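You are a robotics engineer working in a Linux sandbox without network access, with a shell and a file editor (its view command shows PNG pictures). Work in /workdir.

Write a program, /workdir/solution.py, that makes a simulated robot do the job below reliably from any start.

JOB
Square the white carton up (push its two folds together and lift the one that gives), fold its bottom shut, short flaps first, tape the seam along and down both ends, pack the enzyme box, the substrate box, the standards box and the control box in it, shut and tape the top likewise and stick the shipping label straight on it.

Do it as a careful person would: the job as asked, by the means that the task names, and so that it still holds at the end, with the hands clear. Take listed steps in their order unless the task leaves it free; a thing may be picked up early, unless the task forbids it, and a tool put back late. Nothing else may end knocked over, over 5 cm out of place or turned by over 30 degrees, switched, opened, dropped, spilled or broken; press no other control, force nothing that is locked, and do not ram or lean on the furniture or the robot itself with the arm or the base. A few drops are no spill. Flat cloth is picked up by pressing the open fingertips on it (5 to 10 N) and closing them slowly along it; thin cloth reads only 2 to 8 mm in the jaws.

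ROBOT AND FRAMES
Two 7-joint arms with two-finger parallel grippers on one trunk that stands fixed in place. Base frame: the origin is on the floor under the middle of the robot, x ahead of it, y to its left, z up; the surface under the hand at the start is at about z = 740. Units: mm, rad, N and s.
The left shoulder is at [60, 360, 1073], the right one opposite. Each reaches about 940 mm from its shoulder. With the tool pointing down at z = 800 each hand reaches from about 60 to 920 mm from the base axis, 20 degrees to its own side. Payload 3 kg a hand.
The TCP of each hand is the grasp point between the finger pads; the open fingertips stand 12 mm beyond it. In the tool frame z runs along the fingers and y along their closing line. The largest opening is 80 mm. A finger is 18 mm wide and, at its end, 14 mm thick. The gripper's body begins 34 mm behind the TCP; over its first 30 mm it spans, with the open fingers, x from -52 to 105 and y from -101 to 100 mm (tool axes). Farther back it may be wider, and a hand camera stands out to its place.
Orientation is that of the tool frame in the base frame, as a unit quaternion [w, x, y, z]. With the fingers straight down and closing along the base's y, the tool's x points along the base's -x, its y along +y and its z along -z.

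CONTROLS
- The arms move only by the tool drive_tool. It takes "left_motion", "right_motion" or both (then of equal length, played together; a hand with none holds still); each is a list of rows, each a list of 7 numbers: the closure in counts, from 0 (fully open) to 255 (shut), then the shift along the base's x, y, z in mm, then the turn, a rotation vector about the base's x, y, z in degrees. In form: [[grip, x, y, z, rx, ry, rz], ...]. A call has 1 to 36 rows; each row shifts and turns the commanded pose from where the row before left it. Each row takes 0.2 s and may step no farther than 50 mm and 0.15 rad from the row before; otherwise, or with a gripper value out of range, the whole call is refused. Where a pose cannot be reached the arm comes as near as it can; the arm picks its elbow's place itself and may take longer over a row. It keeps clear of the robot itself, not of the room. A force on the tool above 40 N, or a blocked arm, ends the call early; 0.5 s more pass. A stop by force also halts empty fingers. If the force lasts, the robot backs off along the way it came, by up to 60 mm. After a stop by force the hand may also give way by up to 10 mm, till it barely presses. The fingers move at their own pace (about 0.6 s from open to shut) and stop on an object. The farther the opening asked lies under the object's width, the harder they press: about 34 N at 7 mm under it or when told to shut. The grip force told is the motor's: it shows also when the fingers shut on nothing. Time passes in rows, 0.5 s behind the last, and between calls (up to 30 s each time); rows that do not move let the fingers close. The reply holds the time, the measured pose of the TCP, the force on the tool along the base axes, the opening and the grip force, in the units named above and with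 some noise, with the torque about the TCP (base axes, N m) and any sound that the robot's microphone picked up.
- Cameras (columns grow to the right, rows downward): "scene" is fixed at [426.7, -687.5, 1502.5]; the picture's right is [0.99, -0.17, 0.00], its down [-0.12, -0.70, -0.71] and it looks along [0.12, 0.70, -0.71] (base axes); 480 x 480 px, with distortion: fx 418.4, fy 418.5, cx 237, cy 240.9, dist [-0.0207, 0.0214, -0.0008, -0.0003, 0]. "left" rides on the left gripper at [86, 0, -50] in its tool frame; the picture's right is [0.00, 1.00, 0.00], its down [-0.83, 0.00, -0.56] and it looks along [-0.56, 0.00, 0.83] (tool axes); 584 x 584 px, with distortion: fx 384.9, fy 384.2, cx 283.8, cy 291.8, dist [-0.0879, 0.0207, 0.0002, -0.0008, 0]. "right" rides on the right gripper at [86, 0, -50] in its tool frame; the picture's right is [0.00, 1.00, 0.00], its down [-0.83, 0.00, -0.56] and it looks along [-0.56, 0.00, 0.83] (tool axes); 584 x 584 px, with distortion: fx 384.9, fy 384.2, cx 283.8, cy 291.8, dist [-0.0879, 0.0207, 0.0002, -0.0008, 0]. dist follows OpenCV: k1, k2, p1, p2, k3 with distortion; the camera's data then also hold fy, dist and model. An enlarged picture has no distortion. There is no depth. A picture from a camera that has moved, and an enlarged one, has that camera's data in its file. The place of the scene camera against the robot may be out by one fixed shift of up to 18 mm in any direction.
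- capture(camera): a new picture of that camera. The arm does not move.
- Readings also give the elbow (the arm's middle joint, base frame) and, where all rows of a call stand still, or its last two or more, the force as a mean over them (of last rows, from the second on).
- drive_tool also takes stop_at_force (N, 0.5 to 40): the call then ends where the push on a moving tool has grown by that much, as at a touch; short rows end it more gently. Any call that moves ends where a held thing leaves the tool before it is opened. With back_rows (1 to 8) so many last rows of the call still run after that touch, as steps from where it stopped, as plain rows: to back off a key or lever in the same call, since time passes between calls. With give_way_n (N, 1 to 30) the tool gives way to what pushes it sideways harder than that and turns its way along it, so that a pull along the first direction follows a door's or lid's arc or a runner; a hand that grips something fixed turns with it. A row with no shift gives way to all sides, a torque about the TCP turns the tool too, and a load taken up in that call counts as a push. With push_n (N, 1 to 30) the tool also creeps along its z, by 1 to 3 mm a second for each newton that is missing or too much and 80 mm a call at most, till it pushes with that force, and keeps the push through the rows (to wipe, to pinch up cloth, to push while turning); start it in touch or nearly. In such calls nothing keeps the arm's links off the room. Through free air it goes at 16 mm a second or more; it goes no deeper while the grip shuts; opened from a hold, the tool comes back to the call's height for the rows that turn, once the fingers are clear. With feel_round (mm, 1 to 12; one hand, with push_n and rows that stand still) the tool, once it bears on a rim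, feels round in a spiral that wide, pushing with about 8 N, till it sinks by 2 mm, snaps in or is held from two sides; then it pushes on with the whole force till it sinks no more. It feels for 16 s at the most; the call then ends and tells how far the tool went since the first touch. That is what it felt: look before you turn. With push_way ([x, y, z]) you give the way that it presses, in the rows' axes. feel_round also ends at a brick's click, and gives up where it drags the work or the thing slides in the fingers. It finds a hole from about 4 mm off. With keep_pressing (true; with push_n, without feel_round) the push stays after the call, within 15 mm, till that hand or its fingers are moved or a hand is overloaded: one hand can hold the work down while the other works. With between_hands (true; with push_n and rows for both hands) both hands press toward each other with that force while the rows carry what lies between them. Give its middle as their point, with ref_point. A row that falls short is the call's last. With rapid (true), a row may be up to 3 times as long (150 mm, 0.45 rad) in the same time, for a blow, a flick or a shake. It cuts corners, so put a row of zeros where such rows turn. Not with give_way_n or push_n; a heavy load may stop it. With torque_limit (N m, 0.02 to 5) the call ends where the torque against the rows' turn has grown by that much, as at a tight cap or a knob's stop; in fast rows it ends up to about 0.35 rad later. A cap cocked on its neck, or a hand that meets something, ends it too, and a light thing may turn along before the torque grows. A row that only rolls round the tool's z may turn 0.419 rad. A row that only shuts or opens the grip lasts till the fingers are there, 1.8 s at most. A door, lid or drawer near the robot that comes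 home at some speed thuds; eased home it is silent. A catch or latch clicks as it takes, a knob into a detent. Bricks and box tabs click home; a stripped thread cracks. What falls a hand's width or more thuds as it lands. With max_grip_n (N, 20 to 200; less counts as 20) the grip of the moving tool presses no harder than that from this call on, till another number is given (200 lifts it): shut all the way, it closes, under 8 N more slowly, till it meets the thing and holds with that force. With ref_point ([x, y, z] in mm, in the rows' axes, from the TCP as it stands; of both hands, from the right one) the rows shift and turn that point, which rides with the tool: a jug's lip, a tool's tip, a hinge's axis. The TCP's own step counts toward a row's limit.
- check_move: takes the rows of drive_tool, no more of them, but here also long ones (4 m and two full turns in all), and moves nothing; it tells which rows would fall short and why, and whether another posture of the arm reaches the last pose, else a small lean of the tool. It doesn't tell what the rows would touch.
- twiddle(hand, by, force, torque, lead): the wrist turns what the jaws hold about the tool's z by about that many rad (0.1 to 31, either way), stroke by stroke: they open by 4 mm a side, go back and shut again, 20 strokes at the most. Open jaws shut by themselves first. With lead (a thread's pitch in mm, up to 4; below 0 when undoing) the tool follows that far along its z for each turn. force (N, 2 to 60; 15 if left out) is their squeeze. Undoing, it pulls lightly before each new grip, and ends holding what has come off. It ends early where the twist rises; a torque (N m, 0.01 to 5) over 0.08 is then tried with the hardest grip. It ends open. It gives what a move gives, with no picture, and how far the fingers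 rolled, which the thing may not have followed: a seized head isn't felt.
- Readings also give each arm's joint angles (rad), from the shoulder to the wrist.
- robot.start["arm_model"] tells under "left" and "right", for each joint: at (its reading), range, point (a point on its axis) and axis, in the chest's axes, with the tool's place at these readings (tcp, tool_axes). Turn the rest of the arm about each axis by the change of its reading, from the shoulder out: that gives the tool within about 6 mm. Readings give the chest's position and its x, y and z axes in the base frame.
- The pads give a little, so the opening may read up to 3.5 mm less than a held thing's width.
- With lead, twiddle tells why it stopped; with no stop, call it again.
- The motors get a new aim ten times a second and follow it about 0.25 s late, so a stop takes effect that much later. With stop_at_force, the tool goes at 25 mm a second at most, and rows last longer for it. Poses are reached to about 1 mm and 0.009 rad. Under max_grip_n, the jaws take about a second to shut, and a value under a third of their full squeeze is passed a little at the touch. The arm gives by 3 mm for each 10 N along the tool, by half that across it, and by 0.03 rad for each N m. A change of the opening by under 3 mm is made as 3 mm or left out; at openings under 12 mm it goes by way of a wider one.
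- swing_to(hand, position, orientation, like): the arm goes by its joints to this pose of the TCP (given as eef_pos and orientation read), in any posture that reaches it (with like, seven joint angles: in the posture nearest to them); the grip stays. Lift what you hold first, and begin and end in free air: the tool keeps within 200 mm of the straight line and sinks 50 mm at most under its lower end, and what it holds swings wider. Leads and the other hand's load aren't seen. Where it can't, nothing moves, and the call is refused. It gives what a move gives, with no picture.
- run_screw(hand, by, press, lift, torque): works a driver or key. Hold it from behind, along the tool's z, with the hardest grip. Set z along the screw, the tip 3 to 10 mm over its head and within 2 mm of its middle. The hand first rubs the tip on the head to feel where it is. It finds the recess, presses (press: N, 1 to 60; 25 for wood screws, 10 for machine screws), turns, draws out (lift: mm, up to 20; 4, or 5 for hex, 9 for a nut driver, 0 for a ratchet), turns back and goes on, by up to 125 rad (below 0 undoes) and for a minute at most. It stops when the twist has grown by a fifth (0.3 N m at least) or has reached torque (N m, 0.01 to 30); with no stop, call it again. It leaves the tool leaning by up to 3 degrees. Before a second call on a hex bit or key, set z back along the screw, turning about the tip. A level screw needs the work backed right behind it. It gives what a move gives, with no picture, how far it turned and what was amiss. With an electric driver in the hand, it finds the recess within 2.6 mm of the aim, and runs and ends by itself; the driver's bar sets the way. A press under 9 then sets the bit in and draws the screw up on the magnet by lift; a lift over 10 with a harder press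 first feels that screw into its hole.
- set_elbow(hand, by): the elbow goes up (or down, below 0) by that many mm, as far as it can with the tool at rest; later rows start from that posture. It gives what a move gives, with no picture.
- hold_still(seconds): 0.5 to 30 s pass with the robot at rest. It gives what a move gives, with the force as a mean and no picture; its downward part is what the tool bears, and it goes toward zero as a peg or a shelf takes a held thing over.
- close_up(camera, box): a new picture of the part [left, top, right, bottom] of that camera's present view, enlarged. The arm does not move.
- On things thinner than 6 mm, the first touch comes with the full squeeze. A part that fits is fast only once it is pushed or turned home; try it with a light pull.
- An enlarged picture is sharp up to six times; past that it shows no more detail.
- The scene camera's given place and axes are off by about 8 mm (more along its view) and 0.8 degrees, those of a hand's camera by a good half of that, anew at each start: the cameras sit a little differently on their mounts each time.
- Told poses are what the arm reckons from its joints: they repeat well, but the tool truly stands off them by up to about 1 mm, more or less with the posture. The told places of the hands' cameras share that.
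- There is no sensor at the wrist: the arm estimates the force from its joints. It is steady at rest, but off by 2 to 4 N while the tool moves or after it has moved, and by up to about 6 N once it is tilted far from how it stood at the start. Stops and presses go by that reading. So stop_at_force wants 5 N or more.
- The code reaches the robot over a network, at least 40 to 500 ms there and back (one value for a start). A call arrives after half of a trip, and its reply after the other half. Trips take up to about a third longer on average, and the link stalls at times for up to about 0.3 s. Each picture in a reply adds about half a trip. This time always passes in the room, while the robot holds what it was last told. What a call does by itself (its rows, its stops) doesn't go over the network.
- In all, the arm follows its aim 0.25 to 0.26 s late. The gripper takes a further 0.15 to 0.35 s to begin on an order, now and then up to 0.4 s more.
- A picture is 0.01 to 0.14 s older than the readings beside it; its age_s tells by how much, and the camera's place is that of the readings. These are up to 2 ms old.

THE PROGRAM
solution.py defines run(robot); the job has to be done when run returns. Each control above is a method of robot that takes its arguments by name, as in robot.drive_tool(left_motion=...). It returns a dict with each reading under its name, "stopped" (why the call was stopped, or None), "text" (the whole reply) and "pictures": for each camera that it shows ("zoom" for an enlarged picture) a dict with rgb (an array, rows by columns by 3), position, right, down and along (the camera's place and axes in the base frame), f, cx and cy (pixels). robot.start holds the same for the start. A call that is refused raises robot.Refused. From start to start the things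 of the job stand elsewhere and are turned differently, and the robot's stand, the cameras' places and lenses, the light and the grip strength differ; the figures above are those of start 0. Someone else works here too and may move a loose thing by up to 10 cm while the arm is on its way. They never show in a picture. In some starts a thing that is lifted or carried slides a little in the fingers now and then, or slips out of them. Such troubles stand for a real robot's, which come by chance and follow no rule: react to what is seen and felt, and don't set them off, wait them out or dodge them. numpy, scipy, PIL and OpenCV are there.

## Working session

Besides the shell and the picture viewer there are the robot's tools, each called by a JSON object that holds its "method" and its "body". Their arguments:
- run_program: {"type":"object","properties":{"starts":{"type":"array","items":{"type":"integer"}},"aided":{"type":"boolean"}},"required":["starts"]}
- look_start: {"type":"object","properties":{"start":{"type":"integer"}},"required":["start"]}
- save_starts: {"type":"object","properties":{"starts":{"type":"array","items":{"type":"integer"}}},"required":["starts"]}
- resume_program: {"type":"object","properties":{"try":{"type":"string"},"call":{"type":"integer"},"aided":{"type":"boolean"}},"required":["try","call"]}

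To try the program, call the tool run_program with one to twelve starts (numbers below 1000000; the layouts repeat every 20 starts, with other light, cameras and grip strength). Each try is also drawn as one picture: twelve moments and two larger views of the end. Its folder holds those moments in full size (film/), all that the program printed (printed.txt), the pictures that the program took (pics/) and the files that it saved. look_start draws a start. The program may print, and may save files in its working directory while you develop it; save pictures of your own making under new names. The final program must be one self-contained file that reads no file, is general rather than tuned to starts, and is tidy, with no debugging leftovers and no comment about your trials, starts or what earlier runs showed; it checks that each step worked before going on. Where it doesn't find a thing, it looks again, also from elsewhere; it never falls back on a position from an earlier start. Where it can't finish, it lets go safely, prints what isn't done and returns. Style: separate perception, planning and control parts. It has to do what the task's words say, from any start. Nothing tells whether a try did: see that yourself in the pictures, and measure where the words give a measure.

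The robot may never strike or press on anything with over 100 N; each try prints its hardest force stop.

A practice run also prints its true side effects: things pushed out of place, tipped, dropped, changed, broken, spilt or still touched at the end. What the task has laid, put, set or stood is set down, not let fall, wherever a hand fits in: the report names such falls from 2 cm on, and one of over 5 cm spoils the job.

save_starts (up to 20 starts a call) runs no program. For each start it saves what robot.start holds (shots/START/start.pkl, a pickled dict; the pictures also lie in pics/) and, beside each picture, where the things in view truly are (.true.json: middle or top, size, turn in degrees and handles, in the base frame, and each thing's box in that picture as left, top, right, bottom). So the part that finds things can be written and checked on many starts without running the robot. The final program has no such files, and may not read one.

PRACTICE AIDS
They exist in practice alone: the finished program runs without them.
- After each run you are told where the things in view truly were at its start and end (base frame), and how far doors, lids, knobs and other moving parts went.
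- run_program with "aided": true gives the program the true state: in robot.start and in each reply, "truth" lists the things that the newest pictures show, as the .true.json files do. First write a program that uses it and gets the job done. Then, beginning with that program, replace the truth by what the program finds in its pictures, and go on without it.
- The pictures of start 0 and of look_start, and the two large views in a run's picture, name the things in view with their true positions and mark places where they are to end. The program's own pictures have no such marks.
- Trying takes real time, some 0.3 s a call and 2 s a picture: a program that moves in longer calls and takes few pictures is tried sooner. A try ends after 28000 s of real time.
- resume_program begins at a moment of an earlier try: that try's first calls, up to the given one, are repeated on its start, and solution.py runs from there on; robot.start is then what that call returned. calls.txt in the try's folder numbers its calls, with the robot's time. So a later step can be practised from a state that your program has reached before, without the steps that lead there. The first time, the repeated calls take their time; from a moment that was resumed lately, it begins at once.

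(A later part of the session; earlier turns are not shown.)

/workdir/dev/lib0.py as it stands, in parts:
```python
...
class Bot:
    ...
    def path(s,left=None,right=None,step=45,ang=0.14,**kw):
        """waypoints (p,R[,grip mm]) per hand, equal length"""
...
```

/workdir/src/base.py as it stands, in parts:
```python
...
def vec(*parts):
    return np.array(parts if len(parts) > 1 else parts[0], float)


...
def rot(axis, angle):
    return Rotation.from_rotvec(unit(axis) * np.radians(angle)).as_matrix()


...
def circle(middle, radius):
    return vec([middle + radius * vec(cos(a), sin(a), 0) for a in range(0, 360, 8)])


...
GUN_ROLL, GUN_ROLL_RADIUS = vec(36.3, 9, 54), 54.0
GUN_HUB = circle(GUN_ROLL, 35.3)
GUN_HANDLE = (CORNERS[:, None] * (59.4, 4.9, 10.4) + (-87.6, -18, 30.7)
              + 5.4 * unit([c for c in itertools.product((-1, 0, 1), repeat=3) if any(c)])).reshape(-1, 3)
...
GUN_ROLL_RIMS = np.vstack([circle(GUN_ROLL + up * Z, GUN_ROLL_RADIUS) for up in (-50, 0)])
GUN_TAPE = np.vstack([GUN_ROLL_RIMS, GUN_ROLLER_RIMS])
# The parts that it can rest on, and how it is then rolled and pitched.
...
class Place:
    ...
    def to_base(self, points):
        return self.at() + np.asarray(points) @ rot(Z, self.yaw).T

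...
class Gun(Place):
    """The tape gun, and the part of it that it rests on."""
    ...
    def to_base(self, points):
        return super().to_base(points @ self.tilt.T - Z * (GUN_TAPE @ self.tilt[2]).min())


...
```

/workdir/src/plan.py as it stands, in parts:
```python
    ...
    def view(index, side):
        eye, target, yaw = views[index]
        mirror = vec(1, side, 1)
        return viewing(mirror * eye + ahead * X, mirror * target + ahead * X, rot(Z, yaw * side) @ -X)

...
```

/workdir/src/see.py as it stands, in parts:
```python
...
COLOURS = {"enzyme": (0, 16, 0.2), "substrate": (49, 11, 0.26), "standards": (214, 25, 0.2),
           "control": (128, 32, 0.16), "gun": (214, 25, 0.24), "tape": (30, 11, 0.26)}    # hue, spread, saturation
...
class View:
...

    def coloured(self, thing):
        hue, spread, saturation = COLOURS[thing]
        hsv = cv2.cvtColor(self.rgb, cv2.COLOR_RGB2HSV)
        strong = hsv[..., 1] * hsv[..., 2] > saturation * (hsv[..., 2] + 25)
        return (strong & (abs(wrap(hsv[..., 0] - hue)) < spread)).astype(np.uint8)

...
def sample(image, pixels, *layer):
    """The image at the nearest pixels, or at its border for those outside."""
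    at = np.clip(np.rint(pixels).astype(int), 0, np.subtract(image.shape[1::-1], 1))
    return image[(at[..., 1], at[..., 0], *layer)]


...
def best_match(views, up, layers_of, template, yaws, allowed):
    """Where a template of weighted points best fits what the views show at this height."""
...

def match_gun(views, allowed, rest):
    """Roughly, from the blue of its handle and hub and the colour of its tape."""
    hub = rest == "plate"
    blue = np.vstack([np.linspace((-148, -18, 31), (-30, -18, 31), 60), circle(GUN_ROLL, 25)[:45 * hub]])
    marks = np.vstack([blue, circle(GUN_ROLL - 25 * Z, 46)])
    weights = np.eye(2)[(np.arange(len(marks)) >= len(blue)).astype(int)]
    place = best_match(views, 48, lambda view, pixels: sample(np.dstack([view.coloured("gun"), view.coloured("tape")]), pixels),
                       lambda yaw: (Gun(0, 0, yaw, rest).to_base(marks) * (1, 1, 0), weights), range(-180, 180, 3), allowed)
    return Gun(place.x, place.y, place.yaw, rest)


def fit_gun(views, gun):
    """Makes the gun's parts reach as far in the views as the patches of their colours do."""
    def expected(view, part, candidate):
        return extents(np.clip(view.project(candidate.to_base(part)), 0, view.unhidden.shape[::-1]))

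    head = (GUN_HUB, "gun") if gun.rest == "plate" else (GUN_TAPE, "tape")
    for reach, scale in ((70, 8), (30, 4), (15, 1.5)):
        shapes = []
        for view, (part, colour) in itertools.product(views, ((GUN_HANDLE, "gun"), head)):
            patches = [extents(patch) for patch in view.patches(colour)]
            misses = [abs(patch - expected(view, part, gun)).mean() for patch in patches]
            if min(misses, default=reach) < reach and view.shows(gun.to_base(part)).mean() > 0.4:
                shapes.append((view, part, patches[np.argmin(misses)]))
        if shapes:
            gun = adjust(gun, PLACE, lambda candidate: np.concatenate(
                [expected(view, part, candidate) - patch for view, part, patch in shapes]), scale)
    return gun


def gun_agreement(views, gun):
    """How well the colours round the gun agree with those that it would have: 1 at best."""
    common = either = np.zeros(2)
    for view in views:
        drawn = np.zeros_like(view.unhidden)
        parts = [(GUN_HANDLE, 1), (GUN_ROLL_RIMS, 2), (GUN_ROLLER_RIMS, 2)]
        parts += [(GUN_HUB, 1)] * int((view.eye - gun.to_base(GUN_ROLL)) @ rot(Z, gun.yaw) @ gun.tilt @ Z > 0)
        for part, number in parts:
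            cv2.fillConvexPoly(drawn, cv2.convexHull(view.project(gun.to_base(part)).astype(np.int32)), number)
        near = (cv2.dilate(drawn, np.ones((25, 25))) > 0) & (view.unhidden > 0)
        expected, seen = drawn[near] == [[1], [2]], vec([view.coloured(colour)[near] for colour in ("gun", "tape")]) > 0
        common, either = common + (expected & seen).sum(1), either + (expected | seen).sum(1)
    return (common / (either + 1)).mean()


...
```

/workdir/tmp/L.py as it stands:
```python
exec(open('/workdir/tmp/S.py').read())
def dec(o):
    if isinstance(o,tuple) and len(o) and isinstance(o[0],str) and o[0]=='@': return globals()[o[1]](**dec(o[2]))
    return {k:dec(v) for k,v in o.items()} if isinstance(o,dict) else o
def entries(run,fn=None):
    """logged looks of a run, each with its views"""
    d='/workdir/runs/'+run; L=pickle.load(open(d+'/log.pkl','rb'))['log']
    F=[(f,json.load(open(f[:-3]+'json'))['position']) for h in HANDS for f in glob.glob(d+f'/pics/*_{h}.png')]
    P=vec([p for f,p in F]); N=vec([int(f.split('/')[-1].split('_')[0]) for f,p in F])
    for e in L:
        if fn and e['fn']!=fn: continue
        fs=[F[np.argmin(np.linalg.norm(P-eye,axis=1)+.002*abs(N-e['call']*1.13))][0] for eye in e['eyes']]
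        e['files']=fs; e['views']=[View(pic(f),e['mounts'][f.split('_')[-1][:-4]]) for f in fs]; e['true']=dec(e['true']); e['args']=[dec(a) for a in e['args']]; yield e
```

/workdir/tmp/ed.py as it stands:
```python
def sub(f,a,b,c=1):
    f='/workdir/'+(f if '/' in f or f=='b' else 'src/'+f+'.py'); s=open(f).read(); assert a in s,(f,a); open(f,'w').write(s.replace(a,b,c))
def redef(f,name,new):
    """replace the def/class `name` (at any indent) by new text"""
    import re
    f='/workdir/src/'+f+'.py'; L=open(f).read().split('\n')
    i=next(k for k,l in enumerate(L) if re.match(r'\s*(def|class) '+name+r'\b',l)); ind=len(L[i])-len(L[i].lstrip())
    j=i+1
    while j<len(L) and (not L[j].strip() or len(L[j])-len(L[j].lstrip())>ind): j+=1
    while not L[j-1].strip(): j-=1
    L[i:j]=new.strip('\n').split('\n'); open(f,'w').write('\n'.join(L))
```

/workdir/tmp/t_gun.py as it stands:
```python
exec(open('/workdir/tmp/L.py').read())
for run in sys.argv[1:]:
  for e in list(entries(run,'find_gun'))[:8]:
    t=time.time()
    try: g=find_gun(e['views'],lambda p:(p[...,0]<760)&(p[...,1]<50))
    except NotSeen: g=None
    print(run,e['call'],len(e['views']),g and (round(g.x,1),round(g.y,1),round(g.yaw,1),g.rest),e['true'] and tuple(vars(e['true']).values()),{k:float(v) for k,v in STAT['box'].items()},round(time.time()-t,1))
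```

```bash
cd /workdir && cat > tmp/e80.py <<'EOF'
import sys; sys.path.insert(0,'/workdir/tmp')
from ed import *
sub('base','GUN_TAPE =','GUN_PLATE = vec((-38, -31, 0), (-38, 22, 0), (64, 22, 0), (145, -47, 0), (141, -58, 0), (57, -47, 0))\nGUN_TAPE =')
redef('see','match_gun','''
def gun_parts(rest):
    """Two parts that show from above, each as its outer points and its colour."""
    if rest == "hub":
        return (np.minimum(GUN_HANDLE, (-38, 99, 99)), "gun"), (GUN_ROLL_RIMS[GUN_ROLL_RIMS[:, 1] > 20], "tape")
    return (GUN_HANDLE, "gun"), ((GUN_HUB, "gun") if rest == "plate" else (GUN_TAPE, "tape"))


def match_gun(views, allowed, rest):
    """Roughly, from the blue of its handle and hub and the colour of its tape."""
    blue, tape = np.linspace((-148, -18, 31), (-40, -18, 31), 60), circle(GUN_ROLL - 25 * Z, 46)
    if rest == "plate":
        blue = np.vstack([blue, circle(GUN_ROLL, 25)])
    marks, weights = np.vstack([blue, tape]), np.repeat(np.eye(2), (len(blue), len(tape)), axis=0)

    def colours(view, pixels):
        return sample(np.dstack([view.coloured("gun"), view.coloured("tape")]), pixels)

    place = best_match(views, 48, colours, lambda yaw: (Gun(0, 0, yaw, rest).to_base(marks) * (1, 1, 0), weights),
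                       range(-180, 180, 4), allowed)
    return Gun(place.x, place.y, place.yaw, rest)
''')
sub('see','''    head = (GUN_HUB, "gun") if gun.rest == "plate" else (GUN_TAPE, "tape")
''','')
sub('see','((GUN_HANDLE, "gun"), head))','gun_parts(gun.rest))')
sub('see','''        parts += [(GUN_HUB, 1)] * int((view.eye - gun.to_base(GUN_ROLL)) @ rot(Z, gun.yaw) @ gun.tilt @ Z > 0)
''','''        from_hub_side = (view.eye - gun.to_base(GUN_ROLL)) @ rot(Z, gun.yaw) @ gun.tilt @ Z > 0
        parts += [(GUN_HUB, 1)] if from_hub_side else [(GUN_HUB - 50 * Z, 1), (GUN_PLATE, 0)]
''')
sub('see','''    def coloured(self, thing):
        hue, spread, saturation = COLOURS[thing]
        hsv = cv2.cvtColor(self.rgb, cv2.COLOR_RGB2HSV)
''','''    def coloured(self, thing):
        hue, spread, saturation = COLOURS[thing]
        hsv = cv2.cvtColor(self.rgb, cv2.COLOR_RGB2HSV)
''')
EOF
python3 tmp/e80.py; python3 tmp/t_gun.py 080_start21 077_start21 074_start27 | cut -c1-190; ./b from 074_start21 tape1 upto flip extra
```

```text
080_start21 176 1 (484.8, -156.7, -4.9, 'plate') (486.0, -157.0, -5.0, 'plate') {'plate': 0.85} 1.3
080_start21 195 1 (404.4, -235.4, 175.9, 'hub') (406.0, -237.0, 176.0, 'plate') {'plate': 0.22, 'hub': 0.64, 'roll': 0.27, 'tape': 0.03, 'roller': 0.24} 7.2
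080_start21 214 10 (405.0, -236.5, 176.2, 'hub') (406.0, -237.0, 176.0, 'plate') {'plate': 0.26, 'hub': 0.67, 'roll': 0.23, 'tape': 0.1, 'roller': 0.23} 13.1
077_start21 176 1 (484.8, -156.5, -4.9, 'plate') (486.0, -157.0, -5.0, 'plate') {'plate': 0.85} 1.2
077_start21 189 1 (411.5, -82.4, -172.9, 'plate') (412.0, -82.0, -173.0, 'plate') {'plate': 0.83} 1.3
077_start21 191 1 (411.9, -82.3, -173.0, 'plate') (412.0, -82.0, -173.0, 'plate') {'plate': 0.85} 1.2
077_start21 198 1 (480.6, -153.8, 176.0, 'plate') (481.0, -153.0, 176.0, 'plate') {'plate': 0.85} 1.2
077_start21 224 1 (489.9, -158.4, -5.4, 'plate') (491.0, -159.0, -5.0, 'plate') {'plate': 0.85} 1.3
077_start21 237 1 (508.4, -141.5, -157.2, 'tape') (525.0, -163.0, -153.0, 'plate') {'plate': 0.35, 'hub': 0.35, 'roll': 0.55, 'tape': 0.65, 'roller': 0.47} 6.8
077_start21 239 1 (512.1, -136.5, -152.4, 'tape') (525.0, -163.0, -153.0, 'plate') {'plate': 0.36, 'hub': 0.13, 'roll': 0.54, 'tape': 0.73, 'roller': 0.38} 7.3
074_start27 19 10 (482.8, -205.7, 5.6, 'plate') (482.0, -205.0, 6.0) {'plate': 0.8} 2.9
074_start27 158 1 (482.8, -205.7, 5.6, 'plate') (482.0, -205.0, 6.0) {'plate': 0.86} 1.3
074_start27 183 1 (405.6, -223.6, -19.4, 'plate') (405.0, -223.0, -19.0) {'plate': 0.85} 1.3
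074_start27 185 1 (405.5, -223.8, -19.3, 'plate') (405.0, -223.0, -19.0) {'plate': 0.84} 1.3
074_start27 213 1 (386.0, -178.5, -170.7, 'roll') (390.0, -205.0, -173.0) {'plate': 0.23, 'hub': 0.2, 'roll': 0.78, 'tape': 0.47, 'roller': 0.71} 7.3
074_start27 231 10 (387.0, -177.1, -172.1, 'roll') (390.0, -205.0, -173.0) {'plate': 0.38, 'hub': 0.27, 'roll': 0.79, 'tape': 0.13, 'roller': 0.6} 12.6
074_start27 251 1 (386.3, -177.3, -171.9, 'roll') (390.0, -205.0, -173.0) {'plate': 0.23, 'hub': 0.2, 'roll': 0.81, 'tape': 0.47, 'roller': 0.7} 7.1
074_start27 269 10 (386.8, -177.0, -172.3, 'roll') (390.0, -205.0, -173.0) {'plate': 0.38, 'hub': 0.27, 'roll': 0.79, 'tape': 0.13, 'roller': 0.6} 13.1
resume 074_start21 169
```

```bash
cd /workdir && wc -l src/*.py && cat b
```

```text
    96 src/aid.py
   208 src/arms.py
   222 src/base.py
    17 src/extra.py
   724 src/job.py
   471 src/plan.py
   509 src/see.py
    14 src/truesee.py
  2261 total
#!/usr/bin/env python3
"""./b [true] [from RUN STEP] [upto STEP] | ./b final"""
import sys,pickle,base64,glob,json
a=sys.argv[1:]; rd=lambda n:open(f'/workdir/src/{n}.py').read()
s=rd('base')+rd('truesee' if 'true' in a else 'see')+rd('plan')+rd('arms')+rd('job')
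if 'final' not in a:
    s+=rd('aid'); FROM=None
    if 'from' in a:
        i=a.index('from'); d=glob.glob(f'/workdir/runs/{a[i+1]}*')[0] if '_' not in a[i+1] else '/workdir/runs/'+a[i+1]; m=pickle.load(open(d+'/log.pkl','rb'))['marks'][a[i+2]]
        if 'at' in a: m['call']=int(a[a.index('at')+1])
        FROM=(a[i+2],base64.b64encode(pickle.dumps(m)).decode()); print('resume',d.split('/')[-1],m['call'])
    L=[json.load(open(glob.glob(f'/workdir/runs/03[012]_start{i}/truth.json')[0]))['white carton']['centre'] for i in range(20)]
    s+=f"FROM={FROM!r}\nUPTO={a[a.index('upto')+1] if 'upto' in a else None!r}\nLAYOUTS={L}\n"
    if 'extra' in a: s+=rd('extra')
compile(s,'solution.py','exec'); open('/workdir/solution.py','w').write(s)
```

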